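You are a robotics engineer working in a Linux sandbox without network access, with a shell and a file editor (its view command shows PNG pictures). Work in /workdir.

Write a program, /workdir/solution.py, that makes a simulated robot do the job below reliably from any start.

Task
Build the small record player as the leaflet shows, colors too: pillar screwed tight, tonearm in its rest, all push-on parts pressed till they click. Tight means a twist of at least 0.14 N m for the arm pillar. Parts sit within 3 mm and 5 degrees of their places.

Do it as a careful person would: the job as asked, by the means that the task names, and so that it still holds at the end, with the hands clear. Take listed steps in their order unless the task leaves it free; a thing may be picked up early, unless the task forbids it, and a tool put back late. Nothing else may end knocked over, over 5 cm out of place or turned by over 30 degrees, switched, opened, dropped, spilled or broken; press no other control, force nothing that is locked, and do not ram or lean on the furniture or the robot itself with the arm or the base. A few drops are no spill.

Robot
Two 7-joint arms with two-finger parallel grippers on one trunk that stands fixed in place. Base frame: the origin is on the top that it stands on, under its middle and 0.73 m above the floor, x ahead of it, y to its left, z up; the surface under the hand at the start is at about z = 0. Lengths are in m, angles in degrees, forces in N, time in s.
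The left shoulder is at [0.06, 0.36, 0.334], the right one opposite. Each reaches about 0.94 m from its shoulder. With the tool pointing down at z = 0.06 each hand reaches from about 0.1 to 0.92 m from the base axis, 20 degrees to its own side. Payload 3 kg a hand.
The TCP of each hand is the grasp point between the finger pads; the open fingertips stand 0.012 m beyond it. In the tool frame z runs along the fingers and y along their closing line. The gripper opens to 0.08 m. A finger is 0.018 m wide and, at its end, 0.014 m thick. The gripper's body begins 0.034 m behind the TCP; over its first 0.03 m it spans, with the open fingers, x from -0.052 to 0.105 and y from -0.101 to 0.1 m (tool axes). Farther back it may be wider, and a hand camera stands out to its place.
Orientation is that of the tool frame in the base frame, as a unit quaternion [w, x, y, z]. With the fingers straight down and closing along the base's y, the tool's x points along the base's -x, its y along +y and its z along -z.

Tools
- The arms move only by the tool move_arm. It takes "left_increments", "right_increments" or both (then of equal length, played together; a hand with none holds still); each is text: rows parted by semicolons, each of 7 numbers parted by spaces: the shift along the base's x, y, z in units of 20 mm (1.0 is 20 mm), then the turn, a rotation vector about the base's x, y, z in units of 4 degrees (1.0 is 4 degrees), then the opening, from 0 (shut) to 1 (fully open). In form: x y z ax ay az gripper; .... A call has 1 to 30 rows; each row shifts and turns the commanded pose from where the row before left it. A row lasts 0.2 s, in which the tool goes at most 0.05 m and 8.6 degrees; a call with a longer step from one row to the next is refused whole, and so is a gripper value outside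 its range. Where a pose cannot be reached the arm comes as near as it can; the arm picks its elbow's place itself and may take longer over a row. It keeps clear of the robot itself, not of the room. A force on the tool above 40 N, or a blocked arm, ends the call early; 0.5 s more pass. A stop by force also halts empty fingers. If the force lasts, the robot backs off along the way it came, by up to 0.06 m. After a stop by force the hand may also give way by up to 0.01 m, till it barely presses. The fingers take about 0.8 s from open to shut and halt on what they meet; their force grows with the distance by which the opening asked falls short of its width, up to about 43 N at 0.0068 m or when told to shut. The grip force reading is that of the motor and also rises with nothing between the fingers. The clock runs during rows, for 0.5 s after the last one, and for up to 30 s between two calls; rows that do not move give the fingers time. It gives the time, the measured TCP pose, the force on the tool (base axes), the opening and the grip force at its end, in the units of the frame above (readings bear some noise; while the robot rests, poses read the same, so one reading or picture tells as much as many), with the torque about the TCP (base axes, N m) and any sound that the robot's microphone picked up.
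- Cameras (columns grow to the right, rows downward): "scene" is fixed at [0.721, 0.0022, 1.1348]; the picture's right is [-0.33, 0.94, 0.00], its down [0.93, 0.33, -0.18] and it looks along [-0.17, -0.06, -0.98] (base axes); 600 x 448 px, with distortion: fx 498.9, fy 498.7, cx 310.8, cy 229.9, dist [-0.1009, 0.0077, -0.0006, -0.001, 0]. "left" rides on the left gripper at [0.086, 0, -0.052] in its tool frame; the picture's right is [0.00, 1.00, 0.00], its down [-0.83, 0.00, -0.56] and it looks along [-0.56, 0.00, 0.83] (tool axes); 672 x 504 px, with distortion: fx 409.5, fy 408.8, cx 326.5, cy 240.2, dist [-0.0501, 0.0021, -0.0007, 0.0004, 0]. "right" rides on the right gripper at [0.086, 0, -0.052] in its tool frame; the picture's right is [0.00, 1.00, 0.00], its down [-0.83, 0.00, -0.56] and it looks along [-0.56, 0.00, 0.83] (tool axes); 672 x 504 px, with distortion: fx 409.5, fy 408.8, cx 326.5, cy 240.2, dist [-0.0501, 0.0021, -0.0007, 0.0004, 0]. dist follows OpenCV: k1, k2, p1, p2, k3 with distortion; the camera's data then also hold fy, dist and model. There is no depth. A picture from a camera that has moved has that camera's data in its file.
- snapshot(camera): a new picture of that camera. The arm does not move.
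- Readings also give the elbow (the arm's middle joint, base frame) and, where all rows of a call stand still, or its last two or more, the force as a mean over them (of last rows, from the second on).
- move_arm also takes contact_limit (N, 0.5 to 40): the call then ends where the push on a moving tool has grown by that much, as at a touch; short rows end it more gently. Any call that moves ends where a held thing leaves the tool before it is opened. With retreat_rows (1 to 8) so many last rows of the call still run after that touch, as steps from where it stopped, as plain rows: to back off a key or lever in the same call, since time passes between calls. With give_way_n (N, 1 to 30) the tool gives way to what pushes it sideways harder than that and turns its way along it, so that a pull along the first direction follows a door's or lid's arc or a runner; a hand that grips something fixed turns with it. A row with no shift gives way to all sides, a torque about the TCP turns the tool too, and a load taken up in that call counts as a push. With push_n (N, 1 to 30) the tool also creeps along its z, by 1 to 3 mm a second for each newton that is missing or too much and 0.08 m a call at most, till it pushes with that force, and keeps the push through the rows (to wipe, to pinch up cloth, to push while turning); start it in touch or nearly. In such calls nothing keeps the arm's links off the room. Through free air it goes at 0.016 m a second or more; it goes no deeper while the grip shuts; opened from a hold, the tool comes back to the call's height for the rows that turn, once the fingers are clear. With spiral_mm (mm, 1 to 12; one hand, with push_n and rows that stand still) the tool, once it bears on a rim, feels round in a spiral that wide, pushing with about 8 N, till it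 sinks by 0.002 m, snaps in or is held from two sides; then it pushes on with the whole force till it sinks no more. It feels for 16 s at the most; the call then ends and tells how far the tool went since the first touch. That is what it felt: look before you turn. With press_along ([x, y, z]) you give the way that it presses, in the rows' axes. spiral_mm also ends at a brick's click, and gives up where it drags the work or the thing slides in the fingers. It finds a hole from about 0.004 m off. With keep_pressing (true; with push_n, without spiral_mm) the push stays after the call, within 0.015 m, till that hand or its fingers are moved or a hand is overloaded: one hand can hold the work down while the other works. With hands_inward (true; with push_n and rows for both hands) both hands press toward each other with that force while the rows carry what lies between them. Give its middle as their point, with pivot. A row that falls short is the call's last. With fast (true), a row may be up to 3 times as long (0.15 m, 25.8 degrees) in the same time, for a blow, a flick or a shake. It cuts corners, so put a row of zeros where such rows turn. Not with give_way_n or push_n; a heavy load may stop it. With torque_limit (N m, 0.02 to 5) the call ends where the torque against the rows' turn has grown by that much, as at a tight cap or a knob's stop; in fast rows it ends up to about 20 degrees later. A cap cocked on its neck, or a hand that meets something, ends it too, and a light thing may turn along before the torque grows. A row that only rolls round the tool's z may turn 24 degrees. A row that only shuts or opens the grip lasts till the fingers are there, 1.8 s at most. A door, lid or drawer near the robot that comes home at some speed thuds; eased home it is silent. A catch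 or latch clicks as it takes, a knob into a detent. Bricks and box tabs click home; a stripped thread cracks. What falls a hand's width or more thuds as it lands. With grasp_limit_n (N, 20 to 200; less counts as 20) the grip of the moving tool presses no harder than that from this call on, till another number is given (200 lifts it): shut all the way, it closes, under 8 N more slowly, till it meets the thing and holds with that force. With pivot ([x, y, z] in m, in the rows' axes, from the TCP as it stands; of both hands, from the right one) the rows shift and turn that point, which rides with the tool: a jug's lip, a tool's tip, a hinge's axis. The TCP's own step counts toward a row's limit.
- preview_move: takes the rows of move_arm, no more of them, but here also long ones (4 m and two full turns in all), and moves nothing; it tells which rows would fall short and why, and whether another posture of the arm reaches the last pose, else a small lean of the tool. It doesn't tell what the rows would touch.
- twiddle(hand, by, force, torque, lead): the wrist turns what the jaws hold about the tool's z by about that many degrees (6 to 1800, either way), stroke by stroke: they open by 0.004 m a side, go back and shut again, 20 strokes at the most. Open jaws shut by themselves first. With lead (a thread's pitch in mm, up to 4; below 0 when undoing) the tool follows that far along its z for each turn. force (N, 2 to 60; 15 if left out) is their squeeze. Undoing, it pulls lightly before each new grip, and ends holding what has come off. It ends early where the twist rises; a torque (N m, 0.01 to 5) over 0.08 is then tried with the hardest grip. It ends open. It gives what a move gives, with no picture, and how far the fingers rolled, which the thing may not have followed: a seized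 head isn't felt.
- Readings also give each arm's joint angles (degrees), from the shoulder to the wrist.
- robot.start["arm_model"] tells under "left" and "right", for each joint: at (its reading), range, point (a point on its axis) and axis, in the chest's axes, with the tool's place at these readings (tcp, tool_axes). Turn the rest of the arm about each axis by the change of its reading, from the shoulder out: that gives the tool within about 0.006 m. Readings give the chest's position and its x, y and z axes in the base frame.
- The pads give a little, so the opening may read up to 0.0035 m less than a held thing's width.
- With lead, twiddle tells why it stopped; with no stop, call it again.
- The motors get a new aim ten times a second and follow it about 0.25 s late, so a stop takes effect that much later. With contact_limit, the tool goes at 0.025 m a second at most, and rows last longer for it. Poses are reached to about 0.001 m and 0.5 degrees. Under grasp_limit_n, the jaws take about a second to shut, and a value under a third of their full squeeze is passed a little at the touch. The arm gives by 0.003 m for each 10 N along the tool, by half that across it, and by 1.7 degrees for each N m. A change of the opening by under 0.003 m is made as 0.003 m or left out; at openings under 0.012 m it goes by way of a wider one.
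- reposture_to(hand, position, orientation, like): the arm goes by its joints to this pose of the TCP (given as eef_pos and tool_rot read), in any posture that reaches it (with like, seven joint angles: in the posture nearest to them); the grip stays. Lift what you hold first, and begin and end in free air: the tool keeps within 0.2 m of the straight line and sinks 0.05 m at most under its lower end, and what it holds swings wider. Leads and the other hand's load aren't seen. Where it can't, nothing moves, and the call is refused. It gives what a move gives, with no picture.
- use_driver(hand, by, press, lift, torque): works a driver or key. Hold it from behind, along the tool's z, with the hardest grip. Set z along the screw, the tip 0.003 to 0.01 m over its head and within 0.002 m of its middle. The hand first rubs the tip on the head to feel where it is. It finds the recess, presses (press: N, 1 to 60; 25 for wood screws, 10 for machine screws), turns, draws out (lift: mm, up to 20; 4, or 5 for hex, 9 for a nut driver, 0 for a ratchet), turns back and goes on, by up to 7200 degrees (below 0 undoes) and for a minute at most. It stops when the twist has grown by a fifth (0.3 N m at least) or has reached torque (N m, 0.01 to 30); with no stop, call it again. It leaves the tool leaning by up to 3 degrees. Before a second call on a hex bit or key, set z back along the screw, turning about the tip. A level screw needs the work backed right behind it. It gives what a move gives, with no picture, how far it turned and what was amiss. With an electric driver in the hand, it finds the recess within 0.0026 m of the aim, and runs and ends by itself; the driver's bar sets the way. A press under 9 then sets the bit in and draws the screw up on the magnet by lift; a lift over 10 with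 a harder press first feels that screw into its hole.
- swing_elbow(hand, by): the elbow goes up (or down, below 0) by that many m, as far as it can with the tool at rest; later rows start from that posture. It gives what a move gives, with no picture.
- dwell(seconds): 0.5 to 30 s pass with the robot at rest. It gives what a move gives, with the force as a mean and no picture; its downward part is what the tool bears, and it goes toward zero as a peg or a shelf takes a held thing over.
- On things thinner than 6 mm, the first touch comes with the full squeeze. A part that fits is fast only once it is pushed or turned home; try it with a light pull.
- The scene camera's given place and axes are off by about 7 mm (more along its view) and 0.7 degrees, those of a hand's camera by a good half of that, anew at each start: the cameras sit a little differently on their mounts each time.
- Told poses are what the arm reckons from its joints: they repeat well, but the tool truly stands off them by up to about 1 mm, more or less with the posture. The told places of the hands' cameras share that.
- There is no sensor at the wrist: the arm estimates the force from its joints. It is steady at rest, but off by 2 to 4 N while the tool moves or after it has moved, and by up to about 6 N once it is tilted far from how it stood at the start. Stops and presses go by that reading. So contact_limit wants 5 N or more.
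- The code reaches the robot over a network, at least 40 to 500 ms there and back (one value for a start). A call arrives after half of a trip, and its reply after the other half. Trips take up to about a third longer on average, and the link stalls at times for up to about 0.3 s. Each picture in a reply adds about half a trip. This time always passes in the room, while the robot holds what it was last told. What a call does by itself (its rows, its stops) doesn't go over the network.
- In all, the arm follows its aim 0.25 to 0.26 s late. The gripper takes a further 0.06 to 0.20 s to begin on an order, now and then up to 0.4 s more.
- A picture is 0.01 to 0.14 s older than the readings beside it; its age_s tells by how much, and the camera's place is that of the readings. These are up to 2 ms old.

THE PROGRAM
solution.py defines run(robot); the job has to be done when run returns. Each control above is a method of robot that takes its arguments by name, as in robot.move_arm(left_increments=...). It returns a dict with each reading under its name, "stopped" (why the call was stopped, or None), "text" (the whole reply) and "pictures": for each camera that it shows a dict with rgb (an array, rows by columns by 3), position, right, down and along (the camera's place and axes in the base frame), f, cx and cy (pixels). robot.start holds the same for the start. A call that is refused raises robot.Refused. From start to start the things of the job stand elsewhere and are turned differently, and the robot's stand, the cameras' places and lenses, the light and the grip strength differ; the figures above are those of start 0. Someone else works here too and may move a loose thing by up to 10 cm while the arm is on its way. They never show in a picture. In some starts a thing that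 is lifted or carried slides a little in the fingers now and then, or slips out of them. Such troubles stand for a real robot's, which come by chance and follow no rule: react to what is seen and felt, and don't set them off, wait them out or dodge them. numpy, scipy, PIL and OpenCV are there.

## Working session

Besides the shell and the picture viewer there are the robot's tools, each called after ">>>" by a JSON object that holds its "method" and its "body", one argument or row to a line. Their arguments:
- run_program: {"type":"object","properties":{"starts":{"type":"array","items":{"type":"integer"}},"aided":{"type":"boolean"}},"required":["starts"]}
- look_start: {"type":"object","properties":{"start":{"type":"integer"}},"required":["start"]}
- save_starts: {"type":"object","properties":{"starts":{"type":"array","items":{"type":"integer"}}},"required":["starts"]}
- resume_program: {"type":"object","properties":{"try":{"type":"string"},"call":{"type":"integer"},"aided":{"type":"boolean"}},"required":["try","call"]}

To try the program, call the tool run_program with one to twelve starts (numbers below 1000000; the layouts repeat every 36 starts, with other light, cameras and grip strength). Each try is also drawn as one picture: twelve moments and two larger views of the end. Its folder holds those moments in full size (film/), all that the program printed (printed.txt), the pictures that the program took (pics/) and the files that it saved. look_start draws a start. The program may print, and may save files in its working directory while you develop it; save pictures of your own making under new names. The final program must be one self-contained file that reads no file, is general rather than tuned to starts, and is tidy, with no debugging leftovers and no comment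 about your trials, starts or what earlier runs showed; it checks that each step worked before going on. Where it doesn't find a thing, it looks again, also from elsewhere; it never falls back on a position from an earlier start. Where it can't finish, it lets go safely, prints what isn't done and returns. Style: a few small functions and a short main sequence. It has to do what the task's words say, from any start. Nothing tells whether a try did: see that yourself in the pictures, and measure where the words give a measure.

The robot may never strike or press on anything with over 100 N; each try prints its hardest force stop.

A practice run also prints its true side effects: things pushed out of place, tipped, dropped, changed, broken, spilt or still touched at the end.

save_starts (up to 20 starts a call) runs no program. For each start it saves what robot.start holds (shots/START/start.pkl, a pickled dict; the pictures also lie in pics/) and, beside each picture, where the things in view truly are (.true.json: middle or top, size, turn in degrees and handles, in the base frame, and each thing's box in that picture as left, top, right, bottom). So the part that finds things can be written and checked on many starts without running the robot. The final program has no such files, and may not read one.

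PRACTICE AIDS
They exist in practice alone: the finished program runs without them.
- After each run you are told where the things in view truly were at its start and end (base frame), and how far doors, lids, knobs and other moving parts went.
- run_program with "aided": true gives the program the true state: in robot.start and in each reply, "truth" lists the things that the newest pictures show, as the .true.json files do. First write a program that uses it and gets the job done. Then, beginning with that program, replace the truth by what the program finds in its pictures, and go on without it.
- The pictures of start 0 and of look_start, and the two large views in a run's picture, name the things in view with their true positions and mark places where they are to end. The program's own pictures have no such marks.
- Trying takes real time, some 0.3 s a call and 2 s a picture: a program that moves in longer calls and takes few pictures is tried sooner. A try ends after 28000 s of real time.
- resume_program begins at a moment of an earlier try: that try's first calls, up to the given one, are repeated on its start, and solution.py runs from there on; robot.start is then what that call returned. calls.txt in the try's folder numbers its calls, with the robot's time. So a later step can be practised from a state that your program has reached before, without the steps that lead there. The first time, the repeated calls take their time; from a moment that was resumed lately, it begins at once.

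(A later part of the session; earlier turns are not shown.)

```bash
cd /workdir && ls src && wc -l src/* && cat src/a_*.py src/b_*.py src/c_*.py
```

```text
a_geometry.py
b_kit.py
c_vision.py
d_terrain.py
e_arm.py
f_search.py
g_bench.py
h_plan.py
i_skills.py
z_debug.py
  123 src/a_geometry.py
   75 src/b_kit.py
  180 src/c_vision.py
   49 src/d_terrain.py
  187 src/e_arm.py
  231 src/f_search.py
  130 src/g_bench.py
  159 src/h_plan.py
  262 src/i_skills.py
   94 src/z_debug.py
 1490 total
"""Builds the small record player of the leaflet.  Lengths are in mm, angles in degrees, poses are 4 x 4 frames."""
import collections
import itertools
import re

import cv2
import numpy as np
from numpy.linalg import inv, norm
from scipy.spatial import ConvexHull
from scipy.spatial.transform import Rotation

cv2.setNumThreads(1)
RANDOM = np.random.default_rng(0)
UP = np.array([0.0, 0.0, 1.0])


# ---------------------------------------------------------------- frames and shapes

def frame(place=(0, 0, 0), turn=(0, 0, 0)):
    result = np.eye(4)
    result[:3, :3] = cv2.Rodrigues(np.radians(np.array(turn, float)))[0]
    result[:3, 3] = place
    return result


def shift(x=0, y=0, z=0):
    return frame((x, y, z))


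def spin(x=0, y=0, z=0):
    return frame(turn=(x, y, z))


def turn_of(pose):
    return np.degrees(cv2.Rodrigues(pose[:3, :3])[0].ravel())


def tilt_of(pose):
    return np.degrees(np.arccos(np.clip(pose[2, 2], -1, 1)))


def apply(pose, points):
    return np.asarray(points, float) @ pose[:3, :3].T + pose[:3, 3]


def unit(vectors):
    return vectors / (norm(vectors, axis=-1, keepdims=True) + 1e-12)


def nudged(pose, step, about):
    """The pose shifted by step[:3] and turned by step[3:] about a point, in base axes."""
    return frame(about + step[:3], step[3:]) @ shift(*-about) @ pose


def lathe(colour, *rings, at=np.eye(4)):
    """A convex round solid from (radius, height) pairs."""
    sides = 4 * int(np.clip(max(r for r, _ in rings) * 0.7, 5, 24))
    angles = np.arange(sides) * 2 * np.pi / sides
    return colour, apply(at, [(r * np.cos(a), r * np.sin(a), z) for r, z in rings for a in angles])


def rod(colour, radius, low, high, at=np.eye(4)):
    return lathe(colour, (radius, low), (radius, high), at=at)


def spot(colour, radius, height, at=np.eye(4)):
    """A disc drawn on a face: the mouth of a hole, or an inlay."""
    return rod(colour, radius, height - 0.05, height + 0.05, at)


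def box(colour, xs, ys, zs, at=np.eye(4)):
    return colour, apply(at, list(itertools.product(xs, ys, zs)))


def thinned(points, cell):
    """Indices of about one point in each cube of that size."""
    return np.unique(np.floor(points / cell) * cell, axis=0, return_index=True)[1]


class Shape:
    """A union of coloured convex solids, with samples of its edges and of its skin.

    A solid without a colour ("") is judged by its edges alone, and one with None only hides what is behind it."""

    def __init__(self, *solids, spacing=2.5):
        self.solids, self.planes, edges, skin, colours = solids, [], [], np.zeros((0, 2, 3)), np.array([], str)
        for colour, corners in solids:
            hull = ConvexHull(corners)
            normals, triangles = hull.equations[:, :3], corners[hull.simplices]
            self.planes.append(np.unique(hull.equations.round(5), axis=0))
            for face, k in np.argwhere(hull.neighbors > np.arange(len(normals))[:, None]):
                one, two = normals[face], normals[hull.neighbors[face, k]]
                a, b = np.delete(triangles[face], k, axis=0)
                if colour is not None and one @ two < 0.99999 and norm(b - a) > 0.3:
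                    count = max(1, round(norm(b - a) / spacing))
                    edges += [(a + (b - a) * (i + 0.5) / count, (b - a) / count, one, two) for i in range(count)]
            areas = norm(np.cross(*(triangles[:, 1:] - triangles[:, :1]).transpose(1, 0, 2)), axis=1)
            faces = RANDOM.choice(len(areas), int(hull.area / spacing ** 2) + 1, p=areas / areas.sum())
            spots = np.einsum("nk,nkd->nd", RANDOM.dirichlet((1, 1, 1), len(faces)), triangles[faces])
            bare = (skin[:, 0] @ self.planes[-1][:, :3].T + self.planes[-1][:, 3]).max(1) > 0.3
            skin = np.vstack([skin[bare], np.stack([spots, normals[faces]], 1)])
            colours = np.r_[colours[bare], [colour or ""] * len(faces)]
        order = RANDOM.permutation(len(skin))
        self.edges, self.skin, self.colours = np.array(edges), skin[order], colours[order]
        self.points = np.vstack([self.edges[:, 0], self.skin[:, 0]])
        self.corners = self.edges[thinned(self.edges[:, 0], spacing * 1.5), 0]
        self.middle = (self.points.min(0) + self.points.max(0)) / 2
        self.reach = norm(self.points - self.middle, axis=1).max()
        self.centres = np.array([corners.mean(0) for _, corners in solids])
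        self.radii = np.array([norm(corners - corners.mean(0), axis=1).max() for _, corners in solids])

    def entry(self, starts, rays):
        """How far along its ray each start enters the shape, in lengths of that ray; infinite where it misses."""
        first = np.full(len(starts), np.inf)
        to_centres = self.centres[:, None] - starts
        passing = (to_centres ** 2).sum(2) - (to_centres * unit(rays)).sum(2) ** 2 < self.radii[:, None] ** 2
        for planes, near in zip(self.planes, passing):
            if near.any():
                rate = rays[near] @ planes[:, :3].T + 1e-9
                crossing = -(starts[near] @ planes[:, :3].T + planes[:, 3] + 0.1) / rate
                enter, leave = np.where(rate < 0, crossing, 0).max(1), np.where(rate > 0, crossing, np.inf).min(1)
                first[near] = np.minimum(first[near], np.where(enter < leave, enter, np.inf))
        return first


# ---------------------------------------------------------------- the kit and the gripper

def pin(radius, low, high, at=np.eye(4)):
    return lathe("steel", (radius, low), (radius, high - 1), (radius - 0.8, high), at=at)


def tine(side):
    return "black", np.array([(x, side * y, z) for x in (-4.8, 4.8) for y, z in ((4.6, 46), (9.5, 46), (9.5, 56), (7.6, 56), (4.6, 52))])


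class Part:
    """A part of the kit.  Its frame has z along its axis, up when built in, and its origin at its foot.

    The first solid is the one to search for.  The waist (width, from, to) is where the fingers hold it to build it in,
    and the girths are where they may take it from the side."""

    def __init__(self, name, seat, waist, *solids, bores=(0, 0), lies=(0, 90, 180), pressed=False, girths=None):
        self.name, self.seat, self.bores, self.lies, self.pressed = name, seat, bores, lies, pressed
        self.waist, self.girths = waist, girths or [waist]
        self.top = max(float(corners[:, 2].max()) for _, corners in solids if norm(corners[:, :2].mean(0)) < 1)
        mouths = [spot("", radius, height) for radius, height in zip(bores, (0, self.top)) if radius]
        self.shape = Shape(*solids, *mouths, spacing=np.clip(max(np.ptp(c, axis=0).max() for _, c in solids) / 16, 1.5, 4))
        self.round = all(norm(corners[:, :2].mean(0)) < 1 for _, corners in solids)
        self.pose, self.fit, self.clicked, self.built, self.sought = None, 0, False, False, []

    @property
    def centre(self):
        return apply(self.pose, self.shape.centres[0])


SPINDLE, MOTOR, IDLER, STUD = shift(0, -72), shift(-54, -100.6), shift(-61.55, -72.1), shift(-55, 56)
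SOCKET, WELL, SPEED, VOLUME = shift(20, 56), shift(-40, 125), shift(55, 97), shift(55, 143)
PLINTH = Shape(box("teal", (-100, 100), (-170, 170), (-12, 0)), box(None, (-99, 99), (-169, 169), (-36, -12)),
               spot("", 5.25, 0, SOCKET), spot("", 18.5, 0, WELL), pin(3.9, 0, 62, SPINDLE), pin(2.45, 0, 14, MOTOR),
               pin(2.95, 0, 16, IDLER), pin(3.95, 0, 12, STUD), pin(2.95, 0, 13, SPEED), pin(2.95, 0, 13, VOLUME), spacing=3)
BOARD = Shape(box("board", (-170, 199), (-400, 400), (-45, -36)), spacing=10)
JIG = Shape(box("wood", (-20, 20), (-20, 20), (-14, 0)), spot("", 5.7, 0))
LEAFLET = Shape(box("white", (-4, 0), (-210.5, 210.5), (0, 298), shift(z=5) @ spin(y=-29.2)), spacing=10)

KIT = [
    Part("bearing bush", SPINDLE, (22, 0, 22), rod("white", 11, 0, 22), bores=(4.1, 4.1), lies=(0, 90)),
    Part("motor pulley", MOTOR, (14, 0, 18), rod("brass", 7, 0, 18), bores=(3, 0), pressed=True),
    Part("idler wheel", IDLER, (42, 1, 8.5), rod("red", 21.1, 1, 8.3), rod("steel", 15.8, 0, 9), bores=(3.1, 3.1), lies=(0,)),
    Part("idler cap", IDLER @ shift(z=9), (16, 0, 10), rod("yellow", 8, 0, 10), bores=(3.3, 0), pressed=True),
    Part("platter", SPINDLE @ shift(z=4), (38.5, 23, 43), rod("black", 85, 21, 22.5), rod("", 87.6, 0, 21.5),
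         lathe("", (18.6, 22), (18.6, 42.5), (17.2, 44.2)), spot("steel", 17, 44.2), bores=(0, 4.1), lies=(0,)),
    Part("record weight", SPINDLE @ shift(z=48), (46, 0, 18), rod("brass", 23, 0, 18), bores=(4.1, 4.1), lies=(0, 90)),
    Part("arm rest", SOCKET @ shift(z=-12), (19, 38, 56), rod("black", 7.9, 12, 46), lathe("black", (4, 0), (4.9, 1), (4.9, 12)),
         tine(1), tine(-1), lies=(0, 90), pressed=True, girths=[(16, 14, 45), (9.8, 1, 12)]),
    Part("arm pillar", STUD, (26, 0, 30), rod("black", 12.9, 0, 30), pin(2.45, 30, 55.3), bores=(4.6, 0), lies=(0, 90),
         pressed=True, girths=[(26, 0, 30), (4.9, 31, 55)]),
    Part("tonearm", STUD @ shift(z=30), (20, 0, 16), box("red", (102, 128), (-7.5, 7.5), (0, 13)), rod("steel", 10, 0, 16),
         rod("steel", 3.9, 9, 102, shift(z=8) @ spin(y=90)), box("steel", (-42.5, -7), (-6, 6), (0, 6)), pin(2.9, 6, 21, shift(-32)),
         bores=(2.7, 2.7), lies=(0,)),
    Part("counterweight", STUD @ shift(-32, 0, 36), (18.5, 0, 13), rod("steel", 9.2, 0, 13), bores=(3.3, 3.3), lies=(0, 90)),
    Part("pivot cap", STUD @ shift(z=46), (16, 0, 13), rod("blue", 7.9, 0, 13), bores=(3, 0), pressed=True),
    Part("speaker", WELL @ shift(z=-14), (50, 14, 26), rod("chrome", 25, 14, 25.5), rod("chrome", 17.8, 0, 14), spot("black", 22.9, 25.5),
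         lies=(0, 62, 90, 180), girths=[(50, 14, 26), (35.6, 0, 14)]),
    Part("orange knob", VOLUME, (24, 0, 20), rod("orange", 11.7, 0, 20), bores=(3.3, 0), pressed=True),
    Part("white knob", SPEED, (24, 0, 20), rod("white", 11.7, 0, 20), bores=(3.3, 0), pressed=True),
    Part("grille", WELL, (58, 0, 18), rod("cream", 29, 0, 18), spot("", 22.85, 18), spot("", 3.15, 18), spot("", 25.5, 0), pressed=True),
]

MOUNT = frame((86.4, 0, -52)) @ spin(y=-34.2) @ spin(z=90)
FINGER = Shape(box("", (-9.4, 9.4), (0, 14), (-6, 9.5)), box("", (-7, 7), (0, 14), (9.5, 12)),
               ("", np.array([(x, y, z) for x in (-10, 10) for y, z in ((8, -6), (14, -6), (18, -34), (27, -34))], float)), spacing=3)
HAND = Shape(("", np.array([(x * wide, y, z) for x in (-1, 1) for y in (-102, 102) for wide, z in ((21, -34), (28, -100))], float)),
             box("", (-53, -20), (-19, 19), (-90, -47)), box("", (20, 85), (-14, 14), (-90, -60)),
             box("", (-15, 15), (-15, 15), (-32, -2), MOUNT), rod("", 48, -170, -103), box("", (-25, 25), (0, 95), (-150, -108)))


def fingers(tool, opening):
    return [(FINGER, tool @ spin(z=side) @ shift(y=opening / 2)) for side in (0, 180)]


# ---------------------------------------------------------------- pictures

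# Each material from shade to glare, as log(red / green), log(blue / green) and log brightness against the board,
# and how much it spreads about that line.
PALETTE = {
    "board": (0.025, [(0.18, -0.27, -2.4), (0.18, -0.22, -1), (0.16, -0.18, 0), (0.13, -0.15, 0.3)]),
    "wood": (0.04, [(0.25, -0.5, -1.5), (0.22, -0.41, 0.1), (0.1, -0.3, 0.4), (0.06, -0.22, 0.48)]),
    "mat": (0.035, [(-0.3, -0.16, -1.6), (-0.31, -0.11, -0.1), (-0.19, -0.08, 0.15)]),
    "teal": (0.04, [(-0.38, -0.12, -1.6), (-0.38, -0.04, 0.2), (-0.2, 0, 0.55), (-0.08, 0, 0.6)]),
    "black": (0.045, [(0.07, -0.12, -2.6), (0.08, -0.05, -1.2), (0.01, 0, -0.9), (0, 0, -0.4)]),
    "white": (0.035, [(0.06, -0.12, -0.7), (0.03, -0.07, 0), (0, 0, 0.7)]),
    "cream": (0.033, [(0.06, -0.18, -0.8), (0.025, -0.13, -0.1), (0, -0.11, 0.5), (0, -0.03, 0.62)]),
    "steel": (0.04, [(0.08, -0.12, -1.6), (0.01, -0.02, -0.7), (0, 0, 0.7)]),
    "chrome": (0.04, [(0.01, -0.02, -0.3), (0, 0, 0.7)]),
    "yellow": (0.08, [(0.25, -1.25, -1.8), (0.12, -1.1, -0.1), (0.02, -0.75, 0.33), (-0.01, -0.2, 0.52)]),
    "brass": (0.08, [(0.38, -1.0, -1.8), (0.22, -0.75, -0.3), (0.15, -0.62, 0.2), (0, -0.3, 0.45), (0, 0, 0.6)]),
    "orange": (0.09, [(0.68, -1.0, -2), (0.63, -0.85, -0.1), (0.35, -0.45, 0.25)]),
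    "red": (0.11, [(1.15, -0.15, -2.2), (0.9, -0.15, -0.6), (0.6, -0.1, 0), (0.3, -0.03, 0.35)]),
    "blue": (0.08, [(-0.12, 0.28, -2), (-0.36, 0.48, -0.25), (-0.12, 0.27, 0.3)]),
}
NAMES, GROUNDS = list(PALETTE), 4
TONES = np.arange(-0.7, 1.5, 0.02), np.arange(-1.6, 0.7, 0.02), np.arange(-3, 1, 0.2)


def palette_table():
    """For each tone, how well it stands for each material rather than for any other."""
    likeness = []
    for spread, line in PALETTE.values():
        stops = np.vstack([np.linspace(a, b, 8) for a, b in zip(line, line[1:])])
        bells = [np.exp(-0.5 * ((tones - stops[:, k, None]) / width) ** 2) for k, (tones, width) in enumerate(zip(TONES, (spread, spread, 0.2)))]
        likeness.append(np.max([np.einsum("i,j,k", *bell).astype(np.float32) for bell in zip(*bells)], 0) * 0.04 / spread)
    likeness = np.stack(likeness, -1)
    return likeness / (likeness[..., :GROUNDS].sum(-1) + likeness[..., GROUNDS:].max(-1) + 0.003)[..., None]


MATERIALS = palette_table()


def sample(image, pixels):
    flat = pixels.reshape(-1, 2).astype(np.float32)
    rows = np.vstack([flat, np.zeros((1000 - len(flat) % 1000, 2), np.float32)]).reshape(-1, 1000, 2)
    values = cv2.remap(image, rows, None, cv2.INTER_LINEAR)
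    return values.reshape(-1, *image.shape[2:])[:len(flat)].reshape(pixels.shape[:-1] + image.shape[2:])


class View:
    """One picture of a hand's camera, with its edge and colour maps."""

    def __init__(self, picture, lens, opening):
        self.lens, self.opening, self.picture = lens, opening, picture
        self.told = np.eye(4)
        self.told[:3, :3] = Rotation.from_matrix(np.transpose([picture[k] for k in ("right", "down", "along")])).as_matrix()
        self.told[:3, 3] = np.array(picture["position"]) * 1000
        self.tool = self.told @ inv(MOUNT)
        self.size = np.array(picture["rgb"].shape[1::-1])
        rgb = cv2.GaussianBlur(picture["rgb"].astype(np.float32), (0, 0), 0.8)
        self.tones = np.log(rgb + 4) @ np.float32([[1, 0, 1 / 3], [-1, -1, 1 / 3], [0, 1, 1 / 3]])
        root = np.log(rgb + 40)
        mixed = root - 0.6 * root.mean(2, keepdims=True)
        across, down = (cv2.Scharr(mixed, -1, *order) / 32 for order in ((1, 0), (0, 1)))
        self.edges = np.dstack([(across ** 2 + down ** 2).sum(2), (across ** 2 - down ** 2).sum(2),
                                2 * (across * down).sum(2)])
        self.grain = 3 * float(np.median(self.edges[..., 0])) + 0.006 ** 2
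        self.fingers = [(shape, pose, self.frame_of(apply(pose, shape.corners))) for shape, pose in fingers(self.tool, opening)]

    def frame_of(self, points):
        pixels = self.project(points)
        return pixels.min(0) - 25, pixels.max(0) + 25

    @property
    def camera(self):
        return self.told @ self.lens.error

    def project(self, points):
        """Pixels of points; those out of the picture get a place far outside it."""
        local = apply(inv(self.camera), points)
        x, y = (np.clip(local[..., k] / np.maximum(local[..., 2], 1), -1.5, 1.5) for k in (0, 1))
        k1, k2, p1, p2, k3 = self.picture["dist"]
        r2 = x * x + y * y
        scale = 1 + r2 * (k1 + r2 * (k2 + r2 * k3))
        return np.stack([self.picture["cx"] + self.picture["f"] * (x * scale + 2 * p1 * x * y + p2 * (r2 + 2 * x * x)),
                         self.picture["cy"] + self.picture["fy"] * (y * scale + 2 * p2 * x * y + p1 * (r2 + 2 * y * y))], -1)

    def drift(self, point, steps):
        """How far in the picture these steps move what is near the point."""
        return (self.project(point + steps) - self.project(point))[:, None]

    def materials(self, tones, which):
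        index = [np.clip(np.rint((tones[..., k] - self.lens.cast[k] - axis[0]) / (axis[1] - axis[0])).astype(int), 0, len(axis) - 1)
                 for k, axis in enumerate(TONES)]
        return MATERIALS[(*index, which)]

    def along(self, edges, normal):
        """How purely (-1 to 1) and how strongly samples of the edge map run square to these normals."""
        nx, ny = normal[..., 0], normal[..., 1]
        aligned = edges[..., 1] * (nx * nx - ny * ny) + edges[..., 2] * 2 * nx * ny
        return aligned / (edges[..., 0] + self.grain), np.sqrt(np.maximum(aligned, 0))

    def tones_at(self, points):
        return sample(self.tones, self.project(points))

    def shows(self, points, things):
        """Which points are in the picture, and not behind a finger or one of the (shape, pose) things."""
        pixels = self.project(points)
        seen = ((pixels > 4) & (pixels < self.size - 5)).all(-1)
        near = [(shape, pose) for shape, pose, (low, high) in self.fingers if ((pixels > low) & (pixels < high)).all(-1).any()]
        for shape, pose in [*things, *near]:
            local = apply(inv(pose), np.vstack([points[seen], self.camera[:3, 3]]))
            seen[seen] = shape.entry(local[:-1], local[-1] - local[:-1]) > 1
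        return seen


class Outline:
    """The edges of a shape that a view shows."""

    def __init__(self, shape, pose, view, things):
        point, along, one, two = shape.edges.transpose(1, 0, 2)
        sight = unit(apply(inv(pose), view.camera[:3, 3]) - point)
        first, second = (sight * one).sum(1), (sight * two).sum(1)
        drawn = np.where((one * two).sum(1) < 0.8, np.maximum(first, second) > 0, first * second < 0)
        points, along = apply(pose, point[drawn]), along[drawn] @ pose[:3, :3].T
        seen = view.shows(points, [(shape, pose), *things])
        self.view, self.points = view, points[seen]
        self.pixels, ahead = view.project(np.stack([self.points, self.points + along[seen]]))
        self.tangent = ahead - self.pixels
        self.weight = np.minimum(norm(self.tangent, axis=1), 8) * np.where((first * second < 0)[drawn][seen], 1, 0.6)
        self.normal = unit(self.tangent[:, ::-1] * (1, -1))

    def slopes(self, about, axes=np.eye(3)):
        """Pixels moved across each edge for a mm of shift or a degree of turn of the shape about a point."""
        gain = ((self.view.project(self.points[:, None] + np.eye(3) * 0.1) - self.pixels[:, None]) * self.normal[:, None]).sum(2) * 10
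        return np.hstack([gain @ axes, np.radians(np.cross(self.points - about, gain)) @ axes])

    def misses(self, window):
        """How far the nearest clear edge of the picture lies from each sample, and how much that counts."""
        offsets = np.arange(-int(2.5 * window) - 1, int(2.5 * window) + 1.1, 0.5)
        line = self.pixels[:, None] + offsets[:, None] * self.normal[:, None]
        edges = sum(sample(self.view.edges, line + k * self.tangent[:, None]) for k in (-0.33, 0, 0.33)) / 3
        match, strength = self.view.along(edges, self.normal[:, None])
        before, peak, after = strength[:, :-2], strength[:, 1:-1], strength[:, 2:]
        merit = (peak >= before) * (peak > after) * np.maximum(match[:, 1:-1], 0) * peak ** 0.3
        rows, best = np.arange(len(peak)), (merit * np.exp(-0.5 * (offsets[1:-1] / window) ** 2)).argmax(1)
        a, b, c = before[rows, best], peak[rows, best], after[rows, best]
        miss = offsets[best + 1] + np.clip(0.25 * (a - c) / (a - 2 * b + c - 1e-9), -0.3, 0.3)
        clear = (merit[rows, best] > 0) * match[rows, best + 1] ** 2
        return miss, self.weight / 8 * clear / (1 + (miss / window) ** 2) ** 2


class Lens:
    """What is learned about one hand's camera: the error of its mounting and its colour cast."""

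    def __init__(self):
        self.error, self.cast = np.eye(4), np.array([0, 0, 4.95])


def refine(shape, pose, views, things, loose, windows=(3, 2, 1.5, 1.2), lenses=(), axes=np.eye(3)):
    """The pose that lays the shape's edges on those of the pictures; loose is how far it may be off, per axis.

    Each picture's told place may be a little off, and so may the mountings of the given lenses."""
    loose = np.r_[loose, [0.35] * 3 * len(views), [3, 3, 5, 0.5, 0.5, 0.5] * len(lenses)]
    total, first_lens = np.zeros(len(loose)), 6 + 3 * len(views)
    for window in windows:
        system, pull, about = np.diag(loose ** -2), -total / loose ** 2, apply(pose, shape.middle)
        for k, view in enumerate(views):
            own = slice(6 + 3 * k, 9 + 3 * k)
            outline = Outline(shape, shift(*axes @ total[own]) @ pose, view, things)
            (miss, weight), slopes = outline.misses(window), np.zeros((len(outline.points), len(loose)))
            slopes[:, :6] = outline.slopes(about, axes)
            slopes[:, own] = slopes[:, :3]
            if lenses:
                start = first_lens + 6 * lenses.index(view.lens)
                slopes[:, start:start + 6] = -outline.slopes(view.camera[:3, 3], view.camera[:3, :3])
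            system, pull = system + 4 * slopes.T @ (slopes * weight[:, None]), pull + 4 * slopes.T @ (weight * miss)
        step = np.linalg.solve(system, pull)
        pose, total = nudged(pose, np.r_[axes @ step[:3], axes @ step[3:6]], about), total + step
        for lens, change in zip(lenses, step[first_lens:].reshape(-1, 2, 3)):
            lens.error = lens.error @ frame(*change)
    return pose
```

```bash
cd /workdir && cat src/d_*.py src/e_*.py
```

```text
# ---------------------------------------------------------------- what the hands must keep off

CELL = 2
GRID = np.dstack(np.meshgrid(np.arange(0, 900, CELL), np.arange(-800, 800, CELL), indexing="ij")).astype(float)
MARGINS = np.array([0, 2, 4, 8, 14, 24])


def cells(points):
    index = np.rint((points[..., :2] - GRID[0, 0]) / CELL).astype(int)
    return tuple(np.clip(index[..., k], 0, GRID.shape[k] - 1) for k in (0, 1))


def disc(radius):
    return cv2.getStructuringElement(cv2.MORPH_ELLIPSE, (2 * radius + 1,) * 2)


def relief(things):
    """The height map of (shape, pose) things that stand on the table."""
    heights = np.zeros(GRID.shape[:2], np.float32)
    for shape, pose in things:
        window = tuple(slice(index.min(), index.max() + 1) for index in cells(apply(pose, shape.points)))
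        starts = apply(inv(pose), np.insert(GRID[window].reshape(-1, 2), 2, 1000, axis=1))
        tops = 1000 - shape.entry(starts, np.broadcast_to(-pose[2, :3], starts.shape))
        heights[window] = np.maximum(heights[window], tops.reshape(heights[window].shape))
    return heights


class Terrain:
    """A height map, widened by each of the margins."""

    BODY = HAND.points[thinned(HAND.points, np.where(HAND.points[:, 2:] > -36, 4, 9))]
    TIP = FINGER.points[thinned(FINGER.points, 3)]

    def __init__(self, heights):
        self.levels = np.dstack([cv2.dilate(heights, disc(margin // CELL)) for margin in MARGINS])

    def room(self, points, rise=1.0):
        """The widest margin that is free beside all the points, and rise times as far under them; -2 if none is."""
        free = (points[..., 2:] - self.levels[cells(points)] > 1.3 + rise * MARGINS).all(-2)
        return np.r_[-2, MARGINS][free.sum(-1)]

    def finger_room(self, tool, opening, rise=0.0):
        return self.room(apply(tool, np.vstack([(self.TIP + (0, opening / 2, 0)) * (1, side, 1) for side in (1, -1)])), rise)

    def hand_room(self, tool, opening, rise=0.0):
        tips = self.finger_room(tool, opening, rise)
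        return tips if tips < 0 else min(tips, self.room(apply(tool, self.BODY)) - 2)


# ---------------------------------------------------------------- arms

DOWN = spin(y=180)
HOIST = np.array([0, -25, 0, 0, 0, 0, 0])
BALL = unit(np.array([way for way in itertools.product((-1, 0, 1), (-1, 0, 1), (-1, 0)) if any(way)], float))


class Trouble(Exception):
    """A step did not work out."""


def aim(place, yaw=0, tilt=0):
    return shift(*place) @ spin(z=yaw) @ DOWN @ spin(y=tilt)


class Arm:
    """One arm: its kinematics, its moves and its camera."""

    def __init__(self, robot, name):
        self.robot, self.name, self.lens = robot, name, Lens()
        self.side = 1 if name == "left" else -1
        model = robot.start["arm_model"][name]
        chest = np.array(robot.start["chest position"]) * 1000
        self.zero, self.limits = np.array(model["at"]), np.array(model["range"])
        self.axes, self.anchors = unit(np.array(model["axis"])), np.array(model["point"]) * 1000 + chest
        self.home = shift(*(np.array(model["tcp"]) * 1000 + chest))
        self.home[:3, :3] = Rotation.from_matrix(np.transpose(model["tool_axes"])).as_matrix()
        self.twists = np.zeros((7, 4, 4))
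        self.twists[:, :3, :3], self.twists[:, :3, 3] = np.cross(np.eye(3), self.axes[:, None]), np.cross(self.anchors, self.axes)
        self.clicks = 0
        self.read(robot.start)
        self.grip, self.load = self.opening, np.zeros((0, 3))

    def read(self, reply):
        self.reply = reply
        self.tool = shift(*np.array(reply[self.name + "_eef_pos"]) * 1000)
        self.tool[:3, :3] = Rotation.from_quat(reply[self.name + "_tool_rot"], scalar_first=True).as_matrix()
        self.joints = np.array(reply[self.name + "_joint angles"])
        self.opening = reply[self.name + "_gripper_width"] * 1000
        self.force = np.array(reply[self.name + "_wrist_force"])
        self.clicks += bool(re.search("heard:.*(snap|click)", reply["text"]))
        return reply["stopped"]

    @property
    def span(self):
        return self.opening if len(self.load) else self.grip

    def chain(self, joints):
        """The tool's pose, and the axis and a point of each joint, at these joint angles."""
        angles = np.radians(joints - self.zero)[:, None, None]
        steps = np.eye(4) + np.sin(angles) * self.twists + (1 - np.cos(angles)) * (self.twists @ self.twists)
        links = np.array(list(itertools.accumulate(steps, np.matmul)))[:, :3]
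        turned = links[..., :3] @ np.dstack([self.axes, self.anchors])
        return np.vstack([links[-1] @ self.home, (0, 0, 0, 1)]), turned[..., 0], turned[..., 1] + links[..., 3]

    def posture(self, pose, liked):
        """Joint angles near the liked ones that reach the pose well inside their ranges, or None."""
        joints, keep, middle = liked, np.array([1, 0.1, 4, 0.1, 1, 0.5, 0.01]) * 1e-4, self.limits[6].mean()
        for _ in range(20):
            tool, axes, anchors = self.chain(joints)
            error = np.r_[(pose - tool)[:3, 3] / 6, turn_of(pose @ inv(tool))]
            slopes = np.hstack([np.radians(np.cross(axes, tool[:3, 3] - anchors)) / 6, axes])
            step = np.linalg.solve(slopes @ slopes.T + np.diag(2 * keep + 1e-4 * norm(error)), slopes @ error + keep * (liked - joints))
            joints = joints + step * 40 / max(40, norm(step))
            if norm(step) < 1.5 and norm(error) < 0.5:
                joints[6] = (joints[6] - middle + 180) % 360 - 180 + middle
                return joints if self.slack(joints) > 0 else None

    def slack(self, joints):
        """How many degrees the joints have to spare."""
        return min((joints - self.limits[:, 0] - (10, 10, 10, 34, 10, 8, 10)).min(), (self.limits[:, 1] - joints - (10, 10, 10, 3, 10, 10, 10)).min())

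    def column(self, pose, joints):
        """The (pose, joint angles) that the tool passes as it rises from the pose, for as long as the elbow can stay up."""
        twist = 0 if joints is None else max(35, abs(joints[2]) + 10)
        while joints is not None and pose[2, 3] < 500 and abs(joints[2]) < twist:
            yield pose, joints
            pose, last = shift(z=20) @ pose, joints
            joints = self.posture(pose, last)
            joints = None if joints is None or np.abs(joints - last).max() > 25 else joints

    def heading(self, place):
        return np.degrees(np.arctan2(*(place[:2] - self.anchors[0, :2])[::-1]))

    def reaching(self, pose, terrain, rise=0, spare=0):
        """Joint angles, with the elbow up, in which the tool is at the pose and can rise from it; or None."""
        heading = self.heading(pose[:3, 3]) * self.axes[0, 2]
        for wrist in (0, 110, -110):
            joints = self.posture(pose, np.array([heading, 20, 0, 110, wrist, 45, self.limits[6].mean() - wrist]))
            way = list(itertools.islice(self.column(pose, joints), int(np.ceil(rise / 20)) + 1))
            if len(way) >= rise / 20 + 1 and min(self.slack(passed) for _, passed in way) > spare and self.link_room(joints, terrain) >= 8 + spare:
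                return joints

    def link_room(self, joints, terrain):
        tool, axes, (_, shoulder, _, elbow, _, wrist, _) = self.chain(joints)
        limbs = np.vstack([np.linspace(shoulder, elbow, 6)[2:], np.linspace(elbow, wrist, 8)[:-1]])
        side_bar = np.linspace(wrist, elbow, 8)[1:4] - 80 * self.side * axes[5]
        knuckles = np.vstack([np.linspace(wrist - 75 * axes[5], wrist + 75 * axes[5], 4), side_bar, apply(tool, (0, 0, -207))])
        return terrain.room(np.vstack([*(limbs[:, None] + 70 * BALL), *(knuckles[:, None] + 52 * BALL)]))

    def rows(self, poses, wait, pace):
        """The rows of move_arm that lead through these poses and then stand still for a while."""
        rows, last = [], self.tool
        for pose in poses:
            step = np.r_[(pose - last)[:3, 3] / 20, turn_of(pose @ inv(last)) / 4]
            count = int(max(1, np.ceil(norm(step[:3]) * 20 / pace), np.ceil(norm(step[3:]) / 2)))
            rows, last = rows + [step / count] * count, pose
        return [" ".join("%.4f" % v for v in (*row, np.clip(self.grip / 80, 0, 1))) for row in rows + [np.zeros(6)] * wait]

    def move(self, *poses, grip=None, wait=0, pace=40, **options):
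        """Goes through the poses, at most so many mm a row; returns why it was stopped, if it was."""
        self.grip = self.grip if grip is None else grip
        rows = self.rows(poses, wait, pace)
        for start in range(0, len(rows), 30):
            if self.read(self.robot.move_arm(**{self.name + "_increments": ";".join(rows[start:start + 30])}, **options)):
                return self.reply["stopped"]

    def off(self, pose):
        return norm((self.tool - pose)[:3, 3]) + norm(turn_of(self.tool @ inv(pose)))

    def legs(self, start, end):
        """Splits a swing into legs so straight that the robot takes each as it is, rather than a way of its own."""
        places = np.array([self.chain(joints)[0][:3, 3] for joints in np.linspace(start, end, 9)])
        if norm(places - np.linspace(*places[::8], 9), axis=1).max() < 90 and places[:, 2].min() > places[::8, 2].min() - 25:
            return [(start, end)]
        return self.legs(start, (start + end) / 2) + self.legs((start + end) / 2, end)

    def swing(self, start, end, pose):
        try:
            return self.read(self.robot.reposture_to(hand=self.name, position=list(pose[:3, 3] / 1000), like=list(end), orientation=list(
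                Rotation.from_matrix(pose[:3, :3]).as_quat(scalar_first=True))))
        except self.robot.Refused:
            return self.move(*(self.chain(joints)[0] for joints in np.linspace(start, end, 16)[1:-1]), pose)

    def swing_is_free(self, start, end, terrain, margin):
        for joints in np.linspace(start, end, int(np.abs(end - start)[:6].max() / 2 + abs(end - start)[6] / 10) + 2):
            tool = self.chain(joints)[0]
            if min(terrain.hand_room(tool, self.span, 1), terrain.room(apply(tool, self.load)), self.link_room(joints, terrain)) < margin:
                return False
        return True

    def travel(self, goal, terrain, above=0):
        """Rises, swings over by the joints, if need be hoisted at the shoulder or by way of a raised posture, and comes down over the goal.

        It stops so far above the goal, or higher if the hand might touch something there."""
        above = next(up for up in itertools.count(above, 10) if terrain.hand_room(shift(z=up) @ goal, self.span) >= 0)
        starts = list(self.column(self.tool, self.joints))
        ends = [end for end in self.column(goal, self.reaching(goal, terrain, above)) if end[0][2, 3] >= goal[2, 3] + above - 0.01]
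        for detour, margin, height in itertools.product(range(4), (12, 6), range(0, 480, 20)) if ends else ():
            (lift, start), (over, end) = (min(column, key=lambda pair: abs(pair[0][2, 3] - height)) for column in (starts, ends))
            raised = np.array([self.heading((lift + over)[:3, 3] / 2) * self.axes[0, 2], 10, 0, 95, 0, 75, end[6]])
            swings = list(itertools.pairwise([start, *([], [raised], [start + HOIST, raised], [start + HOIST, end + HOIST])[detour], end]))
            if height > min(starts[0][0][2, 3], ends[0][0][2, 3]) - 20 and all(
                    self.swing_is_free(*swing, terrain, margin) for swing in swings[detour > 1:]):
                break
        else:
            raise Trouble("there is no free way for the %s arm" % self.name)
        if lift is not starts[0][0] or abs(self.span - self.opening) > 4:
            self.check(self.move(lift, pace=20), lift)
        for before, after in (leg for swing in swings for leg in self.legs(*swing)):
            pose = over if after is end else self.chain(after)[0]
            self.check(self.swing(before, after, pose), pose)
        if self.off(shift(z=above) @ goal) > 3:
            self.check(self.move(shift(z=above) @ goal, pace=20, wait=1), shift(z=above) @ goal)

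    def check(self, stopped, pose):
        if stopped or self.off(pose) > 12:
            raise Trouble("the %s arm did not get where it was sent: %s" % (self.name, stopped))

    def look(self):
        return View(self.robot.snapshot(camera=self.name)["pictures"][self.name], self.lens, self.opening)

    def tour(self, place, terrain, tilts=(0, 0, 0, 0)):
        """Pictures from four sides, with the tool as near to the place and as upright as it can be."""
        views, heading = [], self.heading(place)
        turns = (90, 0, -90, -180) if self.joints[6] * self.side < self.limits[6].mean() * self.side else (-180, -90, 0, 90)
        self.grip = 80
        for turn, tilt in zip(turns, tilts):
            for up, lean in sorted(itertools.product(range(0, 161, 20), range(-36, 37, 12)), key=lambda way: way[0] + 2 * abs(way[1])):
                pose = shift(*place) @ spin(z=heading) @ spin(y=lean) @ aim(UP * (up + 2 * tilt), self.side * turn, tilt)
                if terrain.hand_room(pose, 80, 1) >= 12 and self.reaching(pose, terrain, 20, 2) is not None:
                    self.travel(pose, terrain)
                    views.append(self.look())
                    break
        return views
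```

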